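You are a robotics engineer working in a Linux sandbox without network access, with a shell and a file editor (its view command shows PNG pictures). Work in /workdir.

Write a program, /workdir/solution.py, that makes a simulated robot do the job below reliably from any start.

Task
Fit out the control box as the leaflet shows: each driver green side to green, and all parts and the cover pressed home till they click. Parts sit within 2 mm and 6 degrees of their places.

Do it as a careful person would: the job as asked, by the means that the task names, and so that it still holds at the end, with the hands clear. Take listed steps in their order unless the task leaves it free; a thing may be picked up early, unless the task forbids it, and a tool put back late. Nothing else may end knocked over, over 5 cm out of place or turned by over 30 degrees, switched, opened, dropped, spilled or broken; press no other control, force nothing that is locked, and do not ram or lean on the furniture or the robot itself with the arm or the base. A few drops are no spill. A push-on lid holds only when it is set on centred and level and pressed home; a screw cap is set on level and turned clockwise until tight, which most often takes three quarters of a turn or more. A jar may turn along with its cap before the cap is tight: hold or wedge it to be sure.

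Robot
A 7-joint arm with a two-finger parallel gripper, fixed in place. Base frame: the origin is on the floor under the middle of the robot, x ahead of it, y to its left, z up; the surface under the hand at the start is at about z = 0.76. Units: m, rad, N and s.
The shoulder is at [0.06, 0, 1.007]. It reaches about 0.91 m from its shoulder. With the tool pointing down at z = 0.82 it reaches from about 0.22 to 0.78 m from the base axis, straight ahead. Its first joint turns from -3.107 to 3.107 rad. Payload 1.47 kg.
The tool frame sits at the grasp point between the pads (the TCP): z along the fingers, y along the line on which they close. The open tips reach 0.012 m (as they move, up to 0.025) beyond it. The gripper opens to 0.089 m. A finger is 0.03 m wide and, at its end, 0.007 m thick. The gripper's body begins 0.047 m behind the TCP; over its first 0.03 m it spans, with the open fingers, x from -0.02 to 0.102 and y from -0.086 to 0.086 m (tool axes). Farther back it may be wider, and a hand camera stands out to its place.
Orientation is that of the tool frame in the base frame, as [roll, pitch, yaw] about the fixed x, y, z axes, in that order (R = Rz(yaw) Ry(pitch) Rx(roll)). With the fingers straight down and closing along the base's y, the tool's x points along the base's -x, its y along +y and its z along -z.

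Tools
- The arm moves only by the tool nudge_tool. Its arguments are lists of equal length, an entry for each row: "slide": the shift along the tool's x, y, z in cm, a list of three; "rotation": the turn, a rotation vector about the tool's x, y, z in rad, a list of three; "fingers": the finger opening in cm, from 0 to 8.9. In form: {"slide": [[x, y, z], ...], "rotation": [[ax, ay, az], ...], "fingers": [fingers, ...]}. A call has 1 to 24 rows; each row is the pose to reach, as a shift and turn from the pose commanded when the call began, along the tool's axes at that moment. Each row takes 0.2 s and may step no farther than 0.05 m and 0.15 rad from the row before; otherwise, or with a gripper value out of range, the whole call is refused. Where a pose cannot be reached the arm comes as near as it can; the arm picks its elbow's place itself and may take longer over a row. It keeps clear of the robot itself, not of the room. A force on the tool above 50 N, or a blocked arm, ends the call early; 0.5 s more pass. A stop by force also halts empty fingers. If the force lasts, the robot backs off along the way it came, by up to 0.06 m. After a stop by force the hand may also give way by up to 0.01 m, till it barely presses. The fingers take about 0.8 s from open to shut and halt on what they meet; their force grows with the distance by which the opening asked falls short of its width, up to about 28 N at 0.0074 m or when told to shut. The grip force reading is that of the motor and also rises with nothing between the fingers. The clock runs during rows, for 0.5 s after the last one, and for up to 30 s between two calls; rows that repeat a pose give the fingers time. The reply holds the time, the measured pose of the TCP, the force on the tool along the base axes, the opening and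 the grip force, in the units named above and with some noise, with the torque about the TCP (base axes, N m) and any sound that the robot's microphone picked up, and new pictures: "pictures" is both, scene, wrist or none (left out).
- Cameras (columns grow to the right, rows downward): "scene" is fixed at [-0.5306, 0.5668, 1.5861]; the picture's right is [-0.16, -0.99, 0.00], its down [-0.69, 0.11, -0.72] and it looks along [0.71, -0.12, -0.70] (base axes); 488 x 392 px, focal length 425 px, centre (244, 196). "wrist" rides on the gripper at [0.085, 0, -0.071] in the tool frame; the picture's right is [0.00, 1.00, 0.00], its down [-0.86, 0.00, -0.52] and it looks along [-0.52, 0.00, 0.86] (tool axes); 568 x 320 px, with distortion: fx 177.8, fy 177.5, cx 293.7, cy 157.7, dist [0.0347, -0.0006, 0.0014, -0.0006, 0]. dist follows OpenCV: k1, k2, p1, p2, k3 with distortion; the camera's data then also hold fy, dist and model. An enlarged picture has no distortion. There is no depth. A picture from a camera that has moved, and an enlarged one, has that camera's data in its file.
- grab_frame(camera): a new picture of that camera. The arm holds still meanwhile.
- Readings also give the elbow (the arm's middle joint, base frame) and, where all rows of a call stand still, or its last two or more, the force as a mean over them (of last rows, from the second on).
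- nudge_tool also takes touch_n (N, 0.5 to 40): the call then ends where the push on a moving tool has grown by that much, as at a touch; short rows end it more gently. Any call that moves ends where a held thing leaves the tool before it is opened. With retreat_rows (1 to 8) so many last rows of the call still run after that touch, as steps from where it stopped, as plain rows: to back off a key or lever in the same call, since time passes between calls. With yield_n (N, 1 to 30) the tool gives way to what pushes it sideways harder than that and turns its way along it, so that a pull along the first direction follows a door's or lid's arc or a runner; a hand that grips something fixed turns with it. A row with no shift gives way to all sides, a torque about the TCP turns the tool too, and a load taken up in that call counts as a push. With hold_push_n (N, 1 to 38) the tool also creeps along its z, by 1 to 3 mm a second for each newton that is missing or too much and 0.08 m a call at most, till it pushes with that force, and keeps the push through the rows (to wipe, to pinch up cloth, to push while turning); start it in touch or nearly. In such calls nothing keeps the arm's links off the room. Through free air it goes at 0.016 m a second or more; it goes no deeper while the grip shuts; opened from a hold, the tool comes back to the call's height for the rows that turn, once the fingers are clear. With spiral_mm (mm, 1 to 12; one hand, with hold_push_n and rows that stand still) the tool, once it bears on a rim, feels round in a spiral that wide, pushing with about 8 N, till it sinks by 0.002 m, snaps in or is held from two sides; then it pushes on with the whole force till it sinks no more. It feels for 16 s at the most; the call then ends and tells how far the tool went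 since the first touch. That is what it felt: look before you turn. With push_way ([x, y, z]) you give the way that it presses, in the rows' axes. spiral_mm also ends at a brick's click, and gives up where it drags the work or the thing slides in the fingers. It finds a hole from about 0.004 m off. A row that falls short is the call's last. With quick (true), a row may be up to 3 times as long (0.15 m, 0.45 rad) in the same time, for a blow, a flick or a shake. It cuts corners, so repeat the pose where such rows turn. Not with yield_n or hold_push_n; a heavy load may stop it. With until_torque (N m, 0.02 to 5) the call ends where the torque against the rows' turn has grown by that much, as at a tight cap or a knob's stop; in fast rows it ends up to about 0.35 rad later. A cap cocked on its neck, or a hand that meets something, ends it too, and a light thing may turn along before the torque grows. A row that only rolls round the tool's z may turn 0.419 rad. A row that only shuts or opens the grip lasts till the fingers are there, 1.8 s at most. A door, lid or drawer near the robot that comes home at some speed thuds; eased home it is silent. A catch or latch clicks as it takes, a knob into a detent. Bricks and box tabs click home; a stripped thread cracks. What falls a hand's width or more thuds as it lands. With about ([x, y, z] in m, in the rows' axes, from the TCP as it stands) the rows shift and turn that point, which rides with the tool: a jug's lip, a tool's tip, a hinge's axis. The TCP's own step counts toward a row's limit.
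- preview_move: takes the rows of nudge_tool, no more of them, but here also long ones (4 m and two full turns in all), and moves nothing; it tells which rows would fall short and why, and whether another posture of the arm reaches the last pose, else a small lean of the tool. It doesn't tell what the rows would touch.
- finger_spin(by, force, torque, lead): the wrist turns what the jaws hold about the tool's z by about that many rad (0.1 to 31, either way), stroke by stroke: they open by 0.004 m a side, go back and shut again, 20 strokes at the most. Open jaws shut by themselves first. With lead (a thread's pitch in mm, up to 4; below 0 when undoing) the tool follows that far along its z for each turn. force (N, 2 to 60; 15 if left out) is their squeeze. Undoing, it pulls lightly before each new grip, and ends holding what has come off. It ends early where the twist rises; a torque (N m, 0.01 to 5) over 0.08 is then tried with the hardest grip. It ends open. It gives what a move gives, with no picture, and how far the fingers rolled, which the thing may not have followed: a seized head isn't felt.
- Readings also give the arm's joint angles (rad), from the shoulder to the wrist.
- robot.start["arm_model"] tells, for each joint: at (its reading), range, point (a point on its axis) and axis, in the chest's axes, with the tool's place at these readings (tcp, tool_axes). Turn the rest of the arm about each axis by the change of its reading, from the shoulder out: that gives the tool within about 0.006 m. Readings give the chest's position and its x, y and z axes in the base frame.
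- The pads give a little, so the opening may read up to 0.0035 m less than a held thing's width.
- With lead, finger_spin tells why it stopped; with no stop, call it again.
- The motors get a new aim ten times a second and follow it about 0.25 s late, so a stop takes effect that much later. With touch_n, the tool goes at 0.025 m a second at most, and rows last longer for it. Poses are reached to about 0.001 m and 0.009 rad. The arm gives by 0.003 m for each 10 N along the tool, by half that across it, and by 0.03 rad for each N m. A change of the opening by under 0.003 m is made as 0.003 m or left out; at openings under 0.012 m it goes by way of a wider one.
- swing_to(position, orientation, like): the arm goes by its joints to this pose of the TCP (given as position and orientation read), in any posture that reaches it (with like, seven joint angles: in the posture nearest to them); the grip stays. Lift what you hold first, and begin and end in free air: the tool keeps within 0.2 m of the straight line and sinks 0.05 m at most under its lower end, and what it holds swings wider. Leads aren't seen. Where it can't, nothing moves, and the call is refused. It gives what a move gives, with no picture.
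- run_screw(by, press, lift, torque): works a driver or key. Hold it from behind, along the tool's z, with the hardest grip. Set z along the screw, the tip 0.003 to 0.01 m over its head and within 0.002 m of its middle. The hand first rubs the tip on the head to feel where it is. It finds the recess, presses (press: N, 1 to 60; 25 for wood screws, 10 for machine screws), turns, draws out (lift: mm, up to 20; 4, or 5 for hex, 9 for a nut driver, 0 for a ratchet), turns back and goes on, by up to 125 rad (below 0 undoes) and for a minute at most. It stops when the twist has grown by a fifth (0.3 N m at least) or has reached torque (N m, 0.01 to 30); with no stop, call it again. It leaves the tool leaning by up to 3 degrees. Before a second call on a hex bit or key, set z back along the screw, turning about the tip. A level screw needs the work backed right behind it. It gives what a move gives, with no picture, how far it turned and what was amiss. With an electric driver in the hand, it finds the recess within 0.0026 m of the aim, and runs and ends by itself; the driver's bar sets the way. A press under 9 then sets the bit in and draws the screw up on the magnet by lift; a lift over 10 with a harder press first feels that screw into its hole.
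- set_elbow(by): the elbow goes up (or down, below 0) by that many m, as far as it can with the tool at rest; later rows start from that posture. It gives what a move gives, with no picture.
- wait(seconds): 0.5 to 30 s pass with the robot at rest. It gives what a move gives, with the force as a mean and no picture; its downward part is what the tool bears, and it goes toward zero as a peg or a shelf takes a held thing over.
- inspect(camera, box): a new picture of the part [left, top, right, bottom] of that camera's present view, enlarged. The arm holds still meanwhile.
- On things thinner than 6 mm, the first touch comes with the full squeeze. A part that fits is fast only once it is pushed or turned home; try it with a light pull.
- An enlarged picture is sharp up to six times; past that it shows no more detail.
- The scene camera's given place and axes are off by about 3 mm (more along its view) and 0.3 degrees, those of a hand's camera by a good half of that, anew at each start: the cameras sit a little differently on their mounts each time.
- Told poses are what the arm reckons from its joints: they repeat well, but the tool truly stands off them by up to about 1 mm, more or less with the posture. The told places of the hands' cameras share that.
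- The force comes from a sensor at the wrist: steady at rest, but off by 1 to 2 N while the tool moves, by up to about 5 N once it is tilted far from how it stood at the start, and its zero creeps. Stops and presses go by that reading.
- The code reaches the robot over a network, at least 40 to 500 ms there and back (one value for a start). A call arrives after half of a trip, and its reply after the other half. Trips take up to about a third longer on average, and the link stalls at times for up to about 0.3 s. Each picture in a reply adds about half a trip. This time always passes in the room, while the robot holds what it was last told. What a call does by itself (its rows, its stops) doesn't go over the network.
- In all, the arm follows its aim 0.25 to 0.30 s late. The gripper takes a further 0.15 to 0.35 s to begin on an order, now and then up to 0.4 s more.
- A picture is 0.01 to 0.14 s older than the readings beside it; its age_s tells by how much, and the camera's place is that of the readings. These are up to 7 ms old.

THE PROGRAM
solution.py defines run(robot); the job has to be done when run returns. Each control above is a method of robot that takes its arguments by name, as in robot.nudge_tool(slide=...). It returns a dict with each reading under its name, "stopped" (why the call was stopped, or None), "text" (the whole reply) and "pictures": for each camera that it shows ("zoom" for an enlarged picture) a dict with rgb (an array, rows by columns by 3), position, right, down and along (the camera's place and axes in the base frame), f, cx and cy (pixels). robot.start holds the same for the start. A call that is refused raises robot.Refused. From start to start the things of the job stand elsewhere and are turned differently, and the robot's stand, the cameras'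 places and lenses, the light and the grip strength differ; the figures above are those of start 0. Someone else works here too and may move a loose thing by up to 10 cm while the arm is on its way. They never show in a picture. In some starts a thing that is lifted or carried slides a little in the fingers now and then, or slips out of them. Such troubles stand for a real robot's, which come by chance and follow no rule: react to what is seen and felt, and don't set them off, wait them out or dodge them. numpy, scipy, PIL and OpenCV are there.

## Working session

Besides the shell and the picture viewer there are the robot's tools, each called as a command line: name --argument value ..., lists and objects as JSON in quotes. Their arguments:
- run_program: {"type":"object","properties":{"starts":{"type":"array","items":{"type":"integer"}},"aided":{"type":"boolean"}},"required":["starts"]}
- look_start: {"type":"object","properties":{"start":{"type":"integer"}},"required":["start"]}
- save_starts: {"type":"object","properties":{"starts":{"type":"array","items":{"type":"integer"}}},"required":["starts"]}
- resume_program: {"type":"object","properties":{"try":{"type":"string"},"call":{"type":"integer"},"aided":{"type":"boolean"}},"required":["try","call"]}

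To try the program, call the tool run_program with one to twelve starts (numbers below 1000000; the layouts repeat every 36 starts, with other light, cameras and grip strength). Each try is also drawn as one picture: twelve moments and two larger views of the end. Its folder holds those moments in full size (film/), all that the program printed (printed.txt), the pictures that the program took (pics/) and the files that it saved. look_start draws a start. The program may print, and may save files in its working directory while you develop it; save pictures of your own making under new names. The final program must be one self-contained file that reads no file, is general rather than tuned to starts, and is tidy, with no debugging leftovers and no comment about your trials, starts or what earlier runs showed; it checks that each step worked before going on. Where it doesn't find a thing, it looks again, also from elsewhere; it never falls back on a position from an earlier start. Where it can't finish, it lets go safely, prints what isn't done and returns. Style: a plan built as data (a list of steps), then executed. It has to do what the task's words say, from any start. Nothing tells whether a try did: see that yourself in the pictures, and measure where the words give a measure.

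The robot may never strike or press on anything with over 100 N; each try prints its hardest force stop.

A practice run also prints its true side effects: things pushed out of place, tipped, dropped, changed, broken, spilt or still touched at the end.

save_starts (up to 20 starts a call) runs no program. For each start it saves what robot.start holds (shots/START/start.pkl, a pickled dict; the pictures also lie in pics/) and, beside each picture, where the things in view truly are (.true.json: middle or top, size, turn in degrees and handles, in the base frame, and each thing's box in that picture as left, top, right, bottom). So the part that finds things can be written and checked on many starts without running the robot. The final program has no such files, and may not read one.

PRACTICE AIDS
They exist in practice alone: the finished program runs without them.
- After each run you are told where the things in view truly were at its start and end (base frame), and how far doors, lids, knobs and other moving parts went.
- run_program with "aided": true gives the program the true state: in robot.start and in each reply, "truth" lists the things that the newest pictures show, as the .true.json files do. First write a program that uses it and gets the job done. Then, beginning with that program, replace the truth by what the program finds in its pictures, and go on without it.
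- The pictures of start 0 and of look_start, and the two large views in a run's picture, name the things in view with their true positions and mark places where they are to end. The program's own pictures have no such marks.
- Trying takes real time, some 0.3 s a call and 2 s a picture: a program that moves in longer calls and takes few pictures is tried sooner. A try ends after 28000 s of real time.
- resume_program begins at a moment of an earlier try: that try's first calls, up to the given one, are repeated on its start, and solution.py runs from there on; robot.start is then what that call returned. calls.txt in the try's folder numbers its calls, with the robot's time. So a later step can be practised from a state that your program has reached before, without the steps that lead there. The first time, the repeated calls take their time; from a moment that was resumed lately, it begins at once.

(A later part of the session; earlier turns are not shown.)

```bash
cd /workdir && cat src/c_vision.py
```

```text
# ---------------------------------------------------------------- pictures

# Each colour: middle and half width of its hue (degrees), then ranges of saturation and brightness.
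COLOURS = {
    "purple": (274, 22, 0.33, 2, 0.1, 2),
    "lilac": (276, 18, 0.16, 2, 0.55, 2),
    "red": (357, 11, 0.55, 2, 0.25, 2),
    "yellow": (51, 10, 0.5, 2, 0.5, 2),
    "blue": (219, 16, 0.45, 2, 0.15, 2),
    "green": (120, 34, 0.42, 2, 0.2, 2),
    "teal": (178, 16, 0.5, 2, 0.3, 2),
    "board": (150, 24, 0.4, 2, 0.06, 0.5),
    "black": (0, 200, -1, 0.5, -1, 0.36),
    "dark": (0, 200, -1, 2, -1, 0.17),
    "white": (0, 200, -1, 0.27, 0.45, 2),
    "smoke": (24, 30, 0.1, 0.58, 0.2, 0.62),
    "tan": (25, 9, 0.53, 0.9, 0.35, 2),
    "pink": (332, 26, 0.12, 0.5, 0.35, 2),
}
# What else a colour may look like, in deep shade or in glare.
GUISES = {"black": "dark", "purple": "lilac"}
# Colours close to the bench's: ranges of hue and richness, counted from the wood nearby.
NEAR_WOOD = {"wood": (-9, 8, -0.18, 0.13), "orange": (-13, 14, 0.11, 2), "brass": (8, 38, -0.4, 0.15)}


def within(value, low, high, blur):
    return np.clip(np.minimum(value - low, high - value) / (2 * blur) + 0.5, 0, 1)


def camera_pose(picture):
    pose = shift(1000 * np.array(picture["position"]))
    pose[:3, :3] = Rotation.from_matrix(np.array([picture[k] for k in ("right", "down", "along")]).T).as_matrix()
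    return pose


class View:
    """A picture without distortion, with the camera's pose and the things known to be in its way."""

    def __init__(self, picture, told, mount, gain, others=()):
        self.told, self.pose, self.others = told, told @ mount, others
        self.focal, self.centre = picture["f"], np.array([picture["cx"], picture["cy"]]) - 0.5
        self.rgb = cv2.GaussianBlur(picture["rgb"] * np.float32(gain / 255), (0, 0), 0.7)
        self.tones = np.sqrt(self.rgb)
        hue, self.saturation, self.brightness = cv2.split(cv2.cvtColor(self.rgb, cv2.COLOR_RGB2HSV))
        self.hue = hue - 18 * (self.brightness - 0.7)
        self.richness = self.saturation + 0.3 * self.brightness
        self.maps = {}

    @property
    def eye(self):
        return self.pose[:3, 3]

    def colour(self, name):
        """For each pixel, from 0 to 1, how well it fits a colour."""
        if name not in self.maps:
            self.maps[name] = self.classify(name)
        return self.maps[name]

    def beyond_wood(self, values, usual):
        """How far the values lie above those of the wood around each pixel."""
        tan = self.colour("tan") * (np.abs(self.richness - 0.89) < 0.11)
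        return values - (cv2.blur(values * tan, (151, 151)) + 0.03 * usual) / (cv2.blur(tan, (151, 151)) + 0.03)

    def classify(self, name):
        if name == "ground":
            return np.maximum(self.colour("wood"), self.colour("pink"))
        if name in NEAR_WOOD:
            hue = self.beyond_wood(self.hue, 25)
            richness = self.beyond_wood(self.richness, 0.88)
            return (within(hue, *NEAR_WOOD[name][:2], 2.5) * within(richness, *NEAR_WOOD[name][2:], 0.04)
                    * (1 - self.colour("dark")))
        middle, half, *ranges = COLOURS[name]
        fits = (within(wrap(self.hue - middle, 360), -half, half, 3) * within(self.saturation, *ranges[:2], 0.06)
                * within(self.brightness, *ranges[2:], 0.05))
        return np.maximum(fits, self.colour(GUISES[name])) if name in GUISES else fits

    def evidence(self, name):
        """For each pixel, how much it speaks for (1) or against (-1) a surface of that colour."""
        if (name,) not in self.maps:
            other = (1 - self.colour("ground")) * (0.45 + 0.7 * self.colour("dark"))
            self.maps[name,] = np.maximum(2 * self.colour(name), other) - 1
        return self.maps[name,]

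    def project(self, points):
        seen = (points - self.eye) @ self.pose[:3, :3]
        return seen[..., :2] / np.maximum(seen[..., 2:], 1e-3) * self.focal + self.centre

    def shows(self, points):
        pixels = self.project(points)
        return ((pixels > 2) & (pixels < np.array(self.rgb.shape[1::-1]) - 3)).all(-1)

    def outline(self, shape, pose):
        """A picture that is 1 within a thing's outline, and a little beyond."""
        hull = cv2.convexHull(np.int32(np.clip(self.project(carry(pose, shape.corners)), -9999, 9999)))
        return cv2.polylines(cv2.fillConvexPoly(np.zeros_like(self.hue), hull, 1.0), [hull], True, 1.0, 4)

    def uncovered(self, name):
        """A colour where it doesn't belong to one of the known things."""
        known = [self.outline(shape, pose) for shape, pose in self.others if name in shape.colours]
        return self.colour(name) * (1 - np.max(known + [np.zeros_like(self.hue)], 0))

    def sample(self, image, points):
        """The image's values where a table of points is seen; 0 outside the picture."""
        pixels = self.project(points).astype(np.float32)
        return cv2.remap(image, pixels[..., 0], pixels[..., 1], cv2.INTER_LINEAR)


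# ---------------------------------------------------------------- fitting shapes to pictures

Matches = namedtuple("Matches", "points normals offsets weights")


def depth_of(things, eye, rays):
    """Distance, in ray lengths, to the nearest of some (shape, pose) pairs."""
    hits = [shape.cast(carry(inverse(pose), eye), rays @ pose[:3, :3])[0] for shape, pose in things]
    return np.min(hits + [np.full(len(rays), np.inf)], 0)


def visible_edges(view, shape, pose):
    """Points on the edges in sight: place, direction, normal, and the colours on both sides."""
    eye = carry(inverse(pose), view.eye)
    rays = shape.edge_points - eye
    normals = np.cross(shape.edge_ways, unit(rays))
    keep = np.flatnonzero(view.shows(carry(pose, shape.edge_points)) & (np.linalg.norm(normals, axis=1) > 0.3))
    keep = keep[shape.cast(eye, rays[keep])[0] > 0.9997]
    rays, normals, ways = rays[keep], unit(normals[keep]), shape.edge_ways[keep]
    colours, faces, clear = [], [], True
    for side in (-0.25, 0.25):
        _, block, face = shape.cast(eye, rays + side * normals)
        colours.append(np.where(block < 0, -1, shape.colour[block]))
        faces.append(face)
        clear &= depth_of(view.others, view.eye, (rays + 3 * side * normals) @ pose[:3, :3].T) > 1
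    keep = clear & ((colours[0] != colours[1]) | ((faces[0] != faces[1]) & (colours[0] >= 0)))
    return (carry(pose, eye + rays[keep]), ways[keep] @ pose[:3, :3].T, normals[keep] @ pose[:3, :3].T,
            colours[0][keep], colours[1][keep])


def match_edges(view, shape, pose, reach):
    """How far, across each edge in sight, the best fitting edge of the picture lies."""
    points, ways, normals, before, after = visible_edges(view, shape, pose)
    if not len(points):
        return Matches(points, normals, np.zeros(0), np.zeros(0))
    pixel = np.linalg.norm(points.mean(0) - view.eye) / view.focal
    step = max(pixel / 2, reach / 14)
    count = max(int(reach / step), 2)
    offsets = np.arange(-count - 5, count + 6) * step
    lines = points[:, None] + offsets[:, None] * normals[:, None]
    tones = sum(view.sample(view.tones, lines + k * pixel * ways[:, None]) for k in (-2, 0, 2)) / 3
    slope = np.linalg.norm(tones[:, 5:-3] - tones[:, 3:-5], axis=2)
    fits = np.array([view.sample(view.colour(name), lines) for name in shape.colours])
    rows = np.arange(len(points))
    one, other = fits[before, rows], fits[after, rows]
    one, other = np.where(before[:, None] < 0, 1 - other, one), np.where(after[:, None] < 0, 1 - one, other)
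    agree = (0.3 + np.maximum(one[:, :-10], one[:, 2:-8])) * (0.3 + np.maximum(other[:, 10:], other[:, 8:-2])) / 1.69
    left, middle, right = slope[:, :-2], slope[:, 1:-1], slope[:, 2:]
    quality = ((middle >= left) & (middle >= right)) * middle / (middle + 0.03) * agree
    best = (quality * np.exp(-(offsets[5:-5] / max(reach, 2 * step)) ** 2)).argmax(1)
    left, middle, right = left[rows, best], middle[rows, best], right[rows, best]
    found = offsets[best + 5] + step * np.clip((right - left) / (2 * (2 * middle - left - right) + 1e-6), -1, 1)
    return Matches(points, normals, found, quality[rows, best] * np.where(before == after, 0.4, 1))


def motion_rows(matches, frame):
    """How each match's offset changes with a small shift and turn along and about a frame's axes."""
    normals = matches.normals @ frame[:3, :3]
    return np.c_[normals, np.cross(carry(inverse(frame), matches.points), normals)]


def robust_step(rows, offsets, weights, scale, slack, drift):
    """The small motion that best explains the offsets, held back by a prior of the given slack."""
    step, prior = np.zeros(rows.shape[1]), 1 / np.asarray(slack, float) ** 2
    for _ in range(5):
        trust = weights / (1 + ((offsets - rows @ step) / scale) ** 2) / (4 * scale) ** 2
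        step = np.linalg.solve((rows.T * trust) @ rows + np.diag(prior), (rows.T * trust) @ offsets - prior * drift)
    return step


def moved(pose, step):
    return pose @ shift(step[:3]) @ turn(step[3:])


FREE = (20, 20, 20, 0.5, 0.5, 0.5)
RESTING = (20, 20, 0.5, 1e-4, 1e-4, 0.5)
FLAT = (20, 20, 0.01, 1e-4, 1e-4, 0.5)


def fit(shape, pose, views, reaches, slack=FREE, level=False):
    """The pose near the given one at which the shape's edges lie on those of the pictures.

    The slack says how freely it may shift and turn, in its own axes or else in the room's.
    """
    drift = np.zeros(6)
    for reach in reaches:
        matches = Matches(*map(np.concatenate, zip(*[match_edges(v, shape, pose, reach) for v in views])))
        frame = shift(carry(pose, shape.middle)) if level else pose @ shift(shape.middle)
        step = robust_step(motion_rows(matches, frame), matches.offsets, matches.weights, reach / 3, slack, drift)
        pose, drift = moved(frame, step) @ inverse(frame) @ pose, drift + step
    return pose


def support(shape, pose, views, reach=0.6):
    """How well, from 0 to 1, the pictures bear out the shape's edges."""
    matches = Matches(*map(np.concatenate, zip(*[match_edges(v, shape, pose, reach) for v in views])))
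    return (matches.weights * np.exp(-(matches.offsets / (0.7 * reach)) ** 2)).sum() / (len(matches.weights) + 10)


def facing(eye, point):
    """A frame at a point with its z away from the eye."""
    frame = shift(point)
    along = unit(point - eye)
    across = unit(np.cross(along, X if abs(along[0]) < 0.9 else Y))
    frame[:3, :3] = np.array([across, np.cross(along, across), along]).T
    return frame


def square(count, pitch):
    steps = (np.arange(count) - (count - 1) / 2) * pitch
    return sheet(steps, steps, 0)


def colour_score(shape, pose, view):
    """The evidence for the shape's colours, summed over its outline, per mm squared."""
    pitch = shape.radius / 16
    points = carry(facing(view.eye, carry(pose, shape.middle)), square(34, pitch))
    rays = (points - view.eye).reshape(-1, 3)
    hit, block, _ = shape.cast(carry(inverse(pose), view.eye), rays @ pose[:3, :3])
    seen = np.flatnonzero(np.isfinite(hit) & view.shows(view.eye + rays))
    values = np.array([view.sample(view.evidence(name), points).ravel() for name in shape.colours])
    return values[shape.colour[block[seen]], seen].sum() * pitch ** 2


@lru_cache(None)
def portraits(shape):
    """Small pictures of a shape's colours from all round, and the frames that they were drawn in."""
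    k = np.arange(200) + 0.5
    up = 1 - k / 100
    ways = np.c_[np.sqrt(1 - up ** 2) * np.cos(2.4 * k), np.sqrt(1 - up ** 2) * np.sin(2.4 * k), up]
    frames, pictures = [], []
    for eye in shape.middle + 175 * ways:
        frames.append(facing(eye, shape.middle))
        _, block, _ = shape.cast(eye, carry(frames[-1], square(48, shape.radius / 24)).reshape(-1, 3) - eye)
        colours = np.where(block < 0, -1, shape.colour[block]).reshape(24, 2, 24, 2)
        pictures.append([(colours == c).mean((1, 3)) for c in range(len(shape.colours))])
    return frames, np.array(pictures, np.float32).reshape(len(frames), -1)


def rough_poses(shape, view, near, count):
    """The unlike poses, near a point, in which the shape's colours fit the picture best."""
    frames, pictures = portraits(shape)
    pitch, slide = shape.radius / 12, 8
    maps = [cv2.GaussianBlur(view.evidence(name), (0, 0), 1.2) for name in shape.colours]
    found = []
    for roll in np.arange(36) * np.pi / 18:
        frame = facing(view.eye, near) @ turn(roll * Z)
        patch = np.array([view.sample(m, carry(frame, square(24 + 2 * slide, pitch))) for m in maps])
        windows = sliding_window_view(patch, (24, 24), (1, 2)).transpose(1, 2, 0, 3, 4)
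        scores = pictures @ windows.reshape(-1, pictures.shape[1]).T
        for k in np.argsort(-scores.max(1))[:12]:
            offset = (np.array(divmod(scores[k].argmax(), 2 * slide + 1)) - slide) * pitch
            found.append((scores[k].max(), frame @ shift([*offset, 0]) @ inverse(frames[k])))
    poses = []
    for _, pose in sorted(found, key=lambda f: -f[0]):
        if len(poses) < count and all(np.trace(pose[:3, :3].T @ p[:3, :3]) < 2.85 for p in poses):
            poses.append(pose)
    return poses


def share_of_colour(shape, pose, view, colour):
    """How much of the colour seen around a shape lies within its outline."""
    points = carry(facing(view.eye, carry(pose, shape.middle)), square(50, shape.radius / 16))
    rays = (points - view.eye).reshape(-1, 3)
    seen = view.sample(view.uncovered(colour), points).ravel()
    return seen[np.isfinite(depth_of([(shape, pose)], view.eye, rays))].sum() / (seen.sum() + 10)


def find_pose(shape, views, near, things, expected):
    """How well the pictures show a loose part near a point, among known things, and its pose."""
    def along_sight(pose, view, floor):
        way = unit(carry(pose, shape.middle) - view.eye)
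        return shift(way * (floor - shape.lowest(pose)) / way[2]) @ pose

    def rated(pose, slack, bonus, give=1.5):
        pose = fit(shape, pose, views, (2.5, 1.8, 1.2, 0.8), slack, level=True)
        corners = carry(pose, shape.corners)
        sunk = np.clip((surface(things, corners) - corners[:, 2]).max() - give, 0, 5)
        return bonus * support(shape, pose, views) - 0.04 * sunk, pose

    def tried(pose, view):
        floor = surface(things, carry(pose, [shape.middle]))[0]
        rest = along_sight(shape.settled(pose, shape.lowest(pose)), view, floor)
        return [rated(pose, FREE, 1), rated(rest, RESTING, 1.15)]

    results = [rated(pose, RESTING, 1.5, PIN + 1.5) for pose in expected]
    lowest = surface(things, near + square(3, 12).reshape(-1, 3)).min()
    for view in views:
        for pose in rough_poses(shape, view, near, 4):
            poses = [along_sight(pose, view, lowest + rise) for rise in (0, 3, 6, 10, 15, 20, 26)]
            results += tried(max(poses, key=lambda p: sum(colour_score(shape, p, v) for v in views)), view)
    dice = np.random.default_rng(0)
    for k in range(24):
        results.sort(key=lambda result: -result[0])
        pose = results[k % 3][1]
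        jolt = shift(dice.normal(0, (0.8, 0.8, 2))) @ turn_about(carry(pose, shape.middle), dice.normal(0, 0.1, 3))
        results += tried(jolt @ pose, views[k % 2])
    return max(results, key=lambda result: result[0])


def peaks(scores, spacing, count):
    """The indices of the highest points of a map, each some way from the others."""
    scores, found = scores.copy(), []
    for _ in range(count):
        i, j = np.unravel_index(scores.argmax(), scores.shape)
        found.append((i, j))
        scores[max(i - spacing, 0):i + spacing + 1, max(j - spacing, 0):j + spacing + 1] = -np.inf
    return found


def standing_poses(shape, view, grid, count):
    """The likeliest poses of a big thing on the bench, within a grid of points 4 mm apart."""
    raised = grid + Z * 0.75 * shape.hi[:, 2].max()
    maps = [view.sample(view.evidence(name), raised) for name in shape.colours]
    maps.append(0.5 * view.sample(view.colour("ground") - 0.5, grid))
    margin, eye = int(shape.radius / 4) + 2, 3000 * Z
    maps = [np.pad(m, margin) for m in maps]
    yaws, scores = np.arange(72) * np.pi / 36, []
    for yaw in yaws:
        points = carry(turn(-yaw * Z), square(2 * margin + 1, 4))
        block = shape.cast(eye, points.reshape(-1, 3) - eye)[1].reshape(points.shape[:2])
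        colours = np.where(block < 0, len(shape.colours), shape.colour[block])
        colours[np.linalg.norm(points, axis=2) > 4 * margin] = -1
        scores.append(sum(cv2.matchTemplate(m, np.float32(colours == k), cv2.TM_CCORR) for k, m in enumerate(maps)))
    scores, grid_yaw = np.array(scores), heading(grid[1, 0] - grid[0, 0])
    return [shift(grid[i, j]) @ turn(Z * (grid_yaw + yaws[scores[:, i, j].argmax()]))
            for i, j in peaks(scores.max(0), 15, count)]


def spots(view, colour, grid):
    """Part-sized patches of a colour within a grid of points 2 mm apart, as (score, place) pairs."""
    seen = view.sample(view.uncovered(colour), grid)
    _, patch, sizes, _ = cv2.connectedComponentsWithStats(cv2.dilate(np.uint8(seen > 0.5), np.ones((2, 2))))
    seen[(patch > 0) & (sizes[patch, 2:4].max(2) > 22)] *= 0.2
    radii = 2 * np.linalg.norm(square(29, 1), axis=2)
    ring = within(radii, 19, 27, 1)
    scores = (cv2.filter2D(seen, -1, 4 * within(radii, -9, 13, 4))
              * (0.15 + cv2.filter2D(view.sample(view.colour("ground"), grid), -1, ring / ring.sum()) ** 2))
    scores *= scores >= cv2.dilate(scores, np.ones((5, 5)))
    return [(scores[p], grid[p]) for p in peaks(scores, 9, 6) if scores[p] > 8]


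def perched_poses(views, near):
    """Poses of the cover as it may lie aslant on something near a point, found from its fan's white grille."""
    radii = 2 * np.linalg.norm(square(29, 1), axis=2)
    disc, ring = within(radii, -9, 17, 1), within(radii, 21, 27, 1)
    grids = np.array([near * [1, 1, 0] + Z * (BENCH + height) + square(130, 2) for height in range(56, 104, 2)])
    scores = []
    for view in views:
        wires = np.maximum(view.tones.min(2) - cv2.GaussianBlur(view.tones.min(2), (0, 0), 4), 0)
        scores.append([cv2.filter2D(view.sample(wires, g), -1, disc / disc.sum() - ring / ring.sum()) for g in grids])
    grille, slants = grids.reshape(-1, 3)[np.min(scores, 0).argmax()], np.arange(-4, 5) * 0.13
    poses = [shift(grille) @ turn(slant) @ turn(yaw * Z) @ shift(-58 * Z)
             for slant, yaw in product(lattice(slants, slants, [0]), np.arange(18) * np.pi / 18)]
    poses = [pose for pose in poses if -5 < COVER.lowest(pose) - BENCH < (22 if pose[2, 2] > 0.999 else 6)]
    poses.sort(key=lambda pose: -support(COVER, pose, views, 4))
    return [fit(COVER, pose, views, (6, 4, 3, 2, 1.5, 1), (5, 5, 5, 0.2, 0.2, 0.2)) for pose in poses[:8]]


def front_edge(view):
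    """A frame on the bench's front edge, x pointing into the bench, and the edge's contrast."""
    chroma = view.saturation * within(view.hue, 10, 40, 3)
    lines = sheet(np.arange(250, 760, 4), np.arange(-450, 451, 10), BENCH)
    found = []
    for angle in np.radians(np.arange(-80, 81)):
        points = carry(turn(angle * Z), lines)
        values, seen = view.sample(chroma, points), view.shows(points)
        step = ((values[3:] - values[:-3]) * (seen[3:] & seen[:-3])).mean(1)
        found.append((step.max(), angle, 256 + 4 * step.argmax()))
    contrast, angle, distance = max(found)
    return turn(angle * Z) @ shift([distance, 0, BENCH]), contrast


def calibrate(shape, pose, views):
    """The error of the camera's mount, found together with the pose of a thing on the bench."""
    mount, drift = np.eye(4), np.zeros(12)
    slack = FLAT + (2, 2, 3, 0.004, 0.004, 0.004)
    for reach in (5, 4, 3, 2, 1.5, 1, 0.8, 0.6):
        rows, offsets, weights = [], [], []
        for view in views:
            view.pose = view.told @ mount
            matches = match_edges(view, shape, pose, reach)
            rows.append(np.c_[motion_rows(matches, pose), -motion_rows(matches, view.pose)])
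            offsets.append(matches.offsets)
            weights.append(matches.weights / 4)
        step = robust_step(*map(np.concatenate, (rows, offsets, weights)), reach / 3, slack, drift)
        pose, mount, drift = moved(pose, step[:6]), moved(mount, step[6:]), drift + step
    return pose, mount
```

```bash
cd /workdir && cat src/d_arm.py src/b_shapes.py; cat dev/brief.sh; cat dev/full.py
```

```text
# ---------------------------------------------------------------- the arm

CAMERA = np.array([85.0, 0.0, -71.0])
TIP = np.array([0.0, 0.0, 24.7])
WRIST = np.array([0.0, 0.0, -247.0])
WRIST_OFFSET = 76.0
UPPER_ARM, FOREARM = 297.7, 351.0
REACH = 645.0
PALM_SLOPE = 0.75  # Rays that point farther down in the picture than this meet the hand's body.
NOTHING = np.zeros((0, 3))


def tool_axes(yaw, tilt=0.0):
    """Fingers down, the camera toward `yaw`; a positive tilt raises the camera."""
    return turn(Z * (yaw + np.pi)) @ turn(Y * tilt) @ np.diag([-1.0, 1, -1, 1])


def tool_at(point, axes, anchor=TIP):
    """The pose with these axes that has a point of the tool at a point of the room."""
    return shift(point - carry(axes, anchor)) @ axes


def tilt_of(pose):
    return np.arccos(np.clip(-pose[2, 2], -1, 1))


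def finger_points(opening):
    """Points on the outline of the fingers' ends."""
    tips = lattice(np.linspace(-15, 15, 9), opening / 2 + np.array([0, 3.5, 7]), [TIP[2]])
    backs = [lattice(np.linspace(-15, 15, count), [opening / 2 + thick], [z])
             for z, thick, count in ((14, 8, 7), (0, 15, 3))]
    one = np.concatenate([tips, *backs])
    return np.r_[one, one * [1, -1, 1]]


def swept_points(opening):
    """Points around the space that the fingers' ends pass through as they shut."""
    ys = np.linspace(-1, 1, 13)
    sides = [lattice([-15, 15], ys * (opening / 2 + thick), [z]) for z, thick in ((20, 7.3), (14, 8), (7, 11), (0, 15))]
    return np.concatenate([lattice(np.linspace(-15, 15, 11), ys * (opening / 2 + 7), [TIP[2]]), *sides])


def fingers_shape(opening):
    half = opening / 2
    return Shape([block for side in (-1, 1) for block in (
        (-15, 15, side * half, side * (half + 7), -30, TIP[2], "black"),
        (-15, 15, side * half, side * (half + 15), -40, 5, "black"))], 50)


def girdle(half_x, half_y, z):
    """Points on a rounded rectangle across the tool."""
    ways = np.array([level(angle) for angle in np.arange(12) * np.pi / 6])
    return np.sign(ways) * np.abs(ways) ** 0.6 * [half_x, half_y, 0] + z * Z


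# The hand's outline: its knuckles, the block on its back, the camera, and its body up to the wrist.
BODY_POINTS = np.concatenate([
    lattice([-14, 14], [-42, 42], [-22]), lattice([-8, 8], [-71, 71], [-50]),
    lattice([-60], [-20, 20], [-81, -120]), lattice([76, 110], [-17, 17], [-64, -92]), [[55, 0, -100]],
    girdle(26, 54, -45), girdle(33, 56, -85), girdle(40, 54, -125), girdle(43, 52, -165),
    girdle(48, 48, -205), girdle(62, 62, -245)])


def glide(start, goal, spin=None, pace=30.0):
    """Poses that take the fingertips straight to the goal, turning by `spin` about the vertical."""
    if spin is None:
        spin = wrap(heading(goal[:3, 1]) - heading(start[:3, 1]))
    rest = turn_vector(inverse(start) @ turn(-spin * Z) @ goal)
    first, last = carry(start, TIP), carry(goal, TIP)
    angle = abs(spin) + np.linalg.norm(rest)
    count = int(max((np.linalg.norm(last - first) + 25 * angle) / pace, angle / 0.125)) + 1
    return [tool_at(first + s * (last - first), turn(s * spin * Z) @ axes_of(start) @ turn(s * rest))
            for s in np.arange(1, count + 1) / count]


class Arm:
    """The robot's controls in mm, with the newest readings."""

    def __init__(self, robot):
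        self.robot = robot
        start = robot.start
        model, chest = start["arm_model"], np.array(start["chest axes"])
        self.hinges = 1000 * (start["chest position"] + model["point"] @ chest), model["axis"] @ chest
        self.shoulder = self.hinges[0][1]
        self.opening = 89.0
        self.clicks = 0
        self.read(start)
        self.first_pose, self.first_joints = self.pose, self.joints
        self.lens = start["pictures"]["wrist"]
        self.camera = inverse(self.pose) @ camera_pose(self.lens)
        self.mount, self.gain = np.eye(4), 1.0

    def read(self, reply):
        self.pose = shift(1000 * np.array(reply["position"]))
        self.pose[:3, :3] = Rotation.from_euler("xyz", reply["orientation"]).as_matrix()
        self.aim = self.pose
        self.tip = carry(self.pose, TIP)
        self.joints = np.array(reply["joint angles"])
        self.width = 1000 * reply["gripper_width"]
        self.force = np.array(reply.get("mean force", reply["contact_force"]))
        self.clicks += bool(re.search("heard:.*(snap|click)", reply["text"]))
        return reply["stopped"]

    def look(self, point=None, size=0.0, others=()):
        """A picture of the wrist camera: all of it, or `size` mm high around a point."""
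        half = middle = whole = np.array(self.lens["rgb"].shape[1::-1]) / 2
        if point is not None:
            seen = carry(inverse(self.pose @ self.camera), point)
            slope = np.clip(seen[:2] / max(seen[2], 1), -2, 2)
            bulge = 1 + self.lens["dist"][0] * slope @ slope
            half = whole * np.clip(size * self.lens["f"] / max(seen[2], 1) / (2 * whole[1]), 0.15, 1)
            middle = (self.lens["cx"], self.lens["cy"]) + self.lens["f"] * bulge * slope
            middle = np.clip(middle, half, 2 * whole - half)
        reply = self.robot.inspect(camera="wrist", box=[int(v) for v in (*(middle - half), *(middle + half))])
        return View(reply["pictures"]["zoom"], self.pose @ self.camera, self.mount, self.gain, others)

    def set_gain(self):
        """Make the bench's wood look as bright as the colour classes expect."""
        view = self.look()
        wood = view.brightness[view.colour("tan") > 0.5]
        if len(wood) > 3000:
            self.gain *= 0.66 / np.median(wood)

    def nudge(self, poses, pressing=False, **options):
        """One call's rows; tells whether a force that was to be expected ended it."""
        steps = [inverse(self.aim) @ pose for pose in poses]
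        stopped = self.read(self.robot.nudge_tool(
            slide=[(s[:3, 3] / 10).tolist() for s in steps], rotation=[turn_vector(s).tolist() for s in steps],
            fingers=[self.opening / 10] * len(steps), **options))
        miss = inverse(poses[-1]) @ self.pose
        if stopped and not ((pressing or options) and "force" in stopped):
            raise Trouble(stopped.split(";")[0])
        if not stopped and max(np.linalg.norm(miss[:3, 3]), 80 * np.linalg.norm(turn_vector(miss))) > 40:
            raise Trouble("the arm fell short")
        # The joints move in small steps, so after a short move the aim is a better guide than the reading.
        if not stopped and np.linalg.norm(miss[:3, 3]) < 1.2 and np.linalg.norm(steps[-1][:3, 3]) < 40:
            self.aim = moved(poses[-1], 0.3 * np.r_[miss[:3, 3], turn_vector(miss)])
        return bool(stopped)

    def follow(self, poses, **options):
        """Go through the poses; tells whether a force that was to be expected ended it."""
        poses = [self.within_reach(pose) for pose in list(poses) + poses[-1:] * 2]
        while poses:
            rows = [row for a, b in zip([self.aim] + poses, poses[:30]) for row in glide(a, b, pace=45)] + poses[30:]
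            count = 20 if len(rows) > 24 else 24
            if self.nudge(rows[:count], **options):
                return True
            poses = rows[count:]
        return False

    def move(self, goal, pace=30.0):
        self.follow(glide(self.aim, goal, pace=pace))

    def rise(self, by):
        self.move(shift(by * Z) @ self.aim, pace=15)

    def rise_to(self, height):
        if self.tip[2] < BENCH + height:
            self.move(shift(Z * (BENCH + height - self.tip[2])) @ self.aim)

    def lift_elbow(self):
        self.read(self.robot.set_elbow(by=0.2))

    def grip(self, opening):
        self.opening = opening
        self.follow([self.aim] * 2)

    def feel(self, goal, force=3.0):
        """Go straight to the goal, slower toward the end; tells whether a touch came first."""
        length = np.linalg.norm(goal[:3, 3] - self.aim[:3, 3])
        near = shift(unit(self.aim[:3, 3] - goal[:3, 3]) * min(length, 7)) @ goal
        return self.follow(glide(self.aim, near, pace=3.5) + glide(near, goal, pace=1.2), touch_n=force)

    def bear_down(self, upright, zero):
        """Push a little harder, with the tool as it stood and no side force; tells whether the force limit ended it."""
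        lever, force = self.tip - self.shoulder, self.force - zero
        inward = unit(lever * [1, 1, 0]) * lever[2] / gap(self.tip, self.shoulder) * (force[2] > 2)
        righting = turn_about(carry(self.aim, TIP), 0.5 * turn_vector(upright @ inverse(self.pose)))
        goal = shift((2.5 if force[2] < 38 else 1.2) * (inward - Z) + 0.15 * force * [1, 1, 0]) @ righting @ self.aim
        stopped = self.follow([goal], pressing=True)
        self.aim = self.pose if stopped else goal
        return stopped

    def press(self, limit, travel, balk=None):
        """Press down from a touch till it clicks, then ease off. Tells whether it did, and how far the tool sank.

        It also ends at the force `limit`, after `travel` mm, or at the force `balk` if nothing gives.
        """
        upright, zero, clicks = self.pose, self.force * [1, 1, 0], self.clicks
        stopped, top = self.bear_down(upright, zero), self.tip[2]
        for _ in range(40):
            sunk = top - self.tip[2]
            if stopped or self.clicks > clicks or np.linalg.norm(self.force) > limit or sunk > travel:
                break
            if balk and self.force[2] > balk and sunk < 0.55:
                break
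            stopped = self.bear_down(upright, zero)
        if self.clicks > clicks and not stopped and self.force[2] < 30:
            self.bear_down(upright, zero)
        sunk = top - self.tip[2]
        self.move(self.pose, pace=10)
        return self.clicks > clicks, sunk

    # ------------------------------------------------------------ reach and posture

    def wrist(self, pose):
        """Where the wrist joint would be, counted from the shoulder, and how far the tool would be twisted on it."""
        lever = carry(pose, WRIST) - self.shoulder
        x, y, _ = (unit(lever * [1, 1, 0]) - 0.45 * Z) @ pose[:3, :3]
        twist = np.arctan2(y, x)
        return lever - WRIST_OFFSET * pose[:3, :3] @ level(twist), twist

    def within_reach(self, pose):
        """The pose, drawn level toward the robot if the arm is too short for it."""
        lever = self.wrist(pose)[0]
        excess = np.hypot(*lever[:2]) - np.sqrt(max(REACH ** 2 - lever[2] ** 2, 0))
        return shift(-max(excess, 0) * unit(lever * [1, 1, 0])) @ pose

    def kink(self, pose, lever):
        """How far the fingers point from where the wrist turns over: along the forearm's roll axis, or above it."""
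        length = np.linalg.norm(lever)
        droop = np.arccos(min((length ** 2 + FOREARM ** 2 - UPPER_ARM ** 2) / (2 * length * FOREARM), 1)) + 0.22
        out, aside, up = pose[:3, 2] @ turn(heading(lever) * Z)[:3, :3]
        return np.hypot(aside, max(np.arcsin(lever[2] / length) - droop - np.arctan2(up, out), 0))

    def strain(self, pose):
        """A cost for stretching the arm and twisting or straightening the wrist; over 100 where it can't be done."""
        lever, twist = self.wrist(pose)
        slack = REACH - np.linalg.norm(lever)
        return (max(31 - slack, 0) / 12 + 100 * max(3 - slack, 0) + 0.08 * twist ** 2 + 10 * max(abs(twist) - 2.5, 0)
                + 25 * max(0.3 - self.kink(pose, lever), 0))

    def spin_to(self, goal):
        """The turn about the vertical that reaches the goal without running the wrist into its stop."""
        (here, now), (there, then) = self.wrist(self.pose), self.wrist(goal)
        if abs(now + self.joints[6]) > 4.5:
            now -= 2 * np.pi * np.sign(now)
        return then - now + wrap(heading(there) - heading(here))

    def pose_at(self, joints):
        pose = self.first_pose
        for point, axis, angle in reversed(list(zip(*self.hinges, joints - self.first_joints))):
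            pose = turn_about(point, angle * axis) @ pose
        return pose

    def untangle(self):
        """If the shoulder or the wrist has turned over, draw the hand back and up and set them right."""
        base, roll, bend = self.joints[[0, 4, 5]]
        bearing = heading(self.wrist(self.pose)[0])
        if abs(wrap(base - bearing)) < 1.7 and abs(roll) < (1.4 if bend < 0 else 2.7):
            return
        for reach, height in ((gap(self.tip, self.shoulder) - 30, 100), (430, 300)):
            point = self.shoulder * [1, 1, 0] + reach * level(heading(self.tip - self.shoulder))
            with suppress(Trouble):
                self.move(tool_at(point + Z * max(BENCH + height, self.tip[2]), axes_of(self.pose)))
        usual = np.array([bearing, 0.1, 0, 1.4, 0, 1.64, 0])
        for joints in np.linspace(self.joints, usual, 2 + int(np.abs(usual - self.joints).max() / 0.4))[1:]:
            pose = self.pose_at(joints)
            if self.read(self.robot.swing_to(position=(pose[:3, 3] / 1000).tolist(), like=joints.tolist(),
                                             orientation=Rotation.from_matrix(pose[:3, :3]).as_euler("xyz").tolist())):
                raise Trouble("the arm was stopped")
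# ---------------------------------------------------------------- the things
# A part's origin is the middle of the face that sits on its socket; its pins point along -z.

PIN = 5.5


def driver_shape(colour):
    blocks = [(-7.6, 7.6, -10.15, 10.15, 2.5, 4.1, colour), (-5, 5, -3, 9, 4.1, 7.1, colour)]
    blocks += [(-5, 5, y, y + 1, 7.1, 17.1, colour) for y in np.linspace(-3, 8, 5)]
    for side, strip in ((-1, "green"), (1, "black")):
        blocks += [(side * 5.1, side * 7.6, -10.15, 10.15, *z, strip) for z in ((0, 2.5), (4.1, 4.9))]
        blocks += [(side * 6.03, side * 6.67, y - 0.32, y + 0.32, -PIN, 0, "brass")
                   for y in 2.54 * (np.arange(8) - 3.5)]
    return Shape(blocks, 1.4)


def fuse_shape(colour):
    return Shape([(-1.8, 1.8, -9.25, 9.25, 0, 10.5, colour), (-2.5, 2.5, -9.55, 9.55, 10.5, 12.3, colour)]
                 + [(-0.32, 0.32, side * 2.1, side * 7.25, -PIN, 0, "brass") for side in (-1, 1)], 0.8)


def relay_shape():
    return Shape([(-7.6, 7.6, -11.2, 11.2, 0, 24.9, "blue")]
                 + [(x * 4.1, x * 4.9, y * 3.2, y * 8.1, -PIN, 0, "brass") for x in (-1, 1) for y in (-1, 1)], 0.9)


def box_shape():
    blocks = [(-70, 70, -52.5, 52.5, 0, 14, "black"), (-64.8, 64.8, -47.3, 47.3, 14, 18.3, "board")]
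    for side in (-1, 1):
        blocks += [(side * 64.8, side * 66.9, -49.4, 49.4, 14, 19, "black"),
                   (-64.8, 64.8, side * 47.3, side * 49.4, 14, 19, "black")]
    for x in (-45, -15, 15, 45):
        blocks += [(x - 10.05, x, 12.45, 37.55, 18.3, 27, "green"), (x, x + 10.05, 12.45, 37.55, 18.3, 27, "black")]
    for x, half_x, half_y in ((-45, 3.8, 10.65), (-17, 3.8, 10.65), (16, 8.3, 11.4)):
        blocks.append((x - half_x, x + half_x, -21 - half_y, -21 + half_y, 18.3, 27, "white"))
    return Shape(blocks, 2.5)


def tray_shape():
    nests = [(x, 27.5, 10, 12.6) for x in (-68, -22.7, 22.7, 68)]
    nests += [(-54, -27.5, 8.3, 11.4), (0, -27.5, 3.8, 10.7), (54, -27.5, 3.8, 10.7)]
    return Shape([(-87.5, 87.5, -49.5, 49.5, 0, 5, "pink")]
                 + [(x - a, x + a, y - b, y + b, 5, 12, "pink") for x, y, a, b in nests], 3)


BOX, TRAY = box_shape(), tray_shape()
COVER = Shape([(-70, 70, -52.5, 52.5, 0, 43, "smoke"), (-19.8, 19.8, -19.8, 19.8, 43, 57, "black")], 2.5)
# The teal test cradle's clamp is too clear to be seen, and stands open beyond the cradle's side.
CLAMP = Shape([(-46, 46, side * near, side * far, *z, "clear") for side in (-1, 1)
               for near, far, z in ((40, 76, (30, 85)), (52, 104, (85, 142)))], 50)
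COVER_SEAT = shift(16 * Z)

# bite: how far above the seat the fingers' corner goes in a grip from the side.
Part = namedtuple("Part", "name shape colour seat keyed bite")


def driver(name, shape, colour, x):
    return Part(name, shape, colour, shift([x, 25, 27]), True, 5.0)


MOTOR_DRIVER = driver_shape("purple")
PARTS = [
    driver("X driver", MOTOR_DRIVER, "purple", -45),
    driver("Y driver", MOTOR_DRIVER, "purple", -15),
    driver("Z driver", MOTOR_DRIVER, "purple", 15),
    driver("extruder driver", driver_shape("orange"), "orange", 45),
    Part("10 A fuse", fuse_shape("red"), "red", shift([-45, -21, 27]), False, 6.0),
    Part("20 A fuse", fuse_shape("yellow"), "yellow", shift([-17, -21, 27]), False, 6.0),
    Part("bed relay", relay_shape(), "blue", shift([16, -21, 27]), False, 10.0),
]
#!/bin/bash
# brief.sh run...: only the unusual lines of logs
for r in "$@"; do for d in /workdir/runs/${r}*; do echo "#### $(basename $d)"; python3 - $d/log.txt <<'P'
import sys,re
L=open(sys.argv[1]).read().split('\n'); out=[]
for l in L:
    s=l.strip()
    if s.startswith('>> fit') or s.startswith('>> put'): out.append(re.sub(r'>> (fit the )?','',s)); continue
    keep=any(k in s for k in('STOP','UNTANGLE','SHORT','SHOVE','early','MOVED','WRONG','GAVE','END','put_aside','False','stage','None')) or s.startswith('>>  ')
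    m=re.match(r'examine \[.*?\] (-?[\d.]+)',s)
    if m and float(m.group(1))<0.36: keep=True
    m=re.search(r'risk ([\d.]+) ([\d.]+)',s)
    if m and (108>float(m.group(1))>4 or float(m.group(2))>2): keep=True
    m=re.match(r'held ([\d.]+) d \[(.*?)\] \[(.*?)\]',s)
    if m and (float(m.group(1))<0.2 or max(abs(float(x)) for x in m.group(2).split())>1.5 or max(abs(float(x)) for x in m.group(3).split())>4): keep=True
    m=re.match(r'sits True share ([\d.]+)',s)
    if m and float(m.group(1))<0.65: keep=True
    if keep and "wire reel" not in s: out.append('    '+s[:170])
n=0
for o in out:
    n=n+1 if o.startswith(' ') else 0
    if n<=9: print(o)
    elif n==10: print('    ...')
P
done; done
def run(robot): run_steps(robot,range(len(PLAN)))
```

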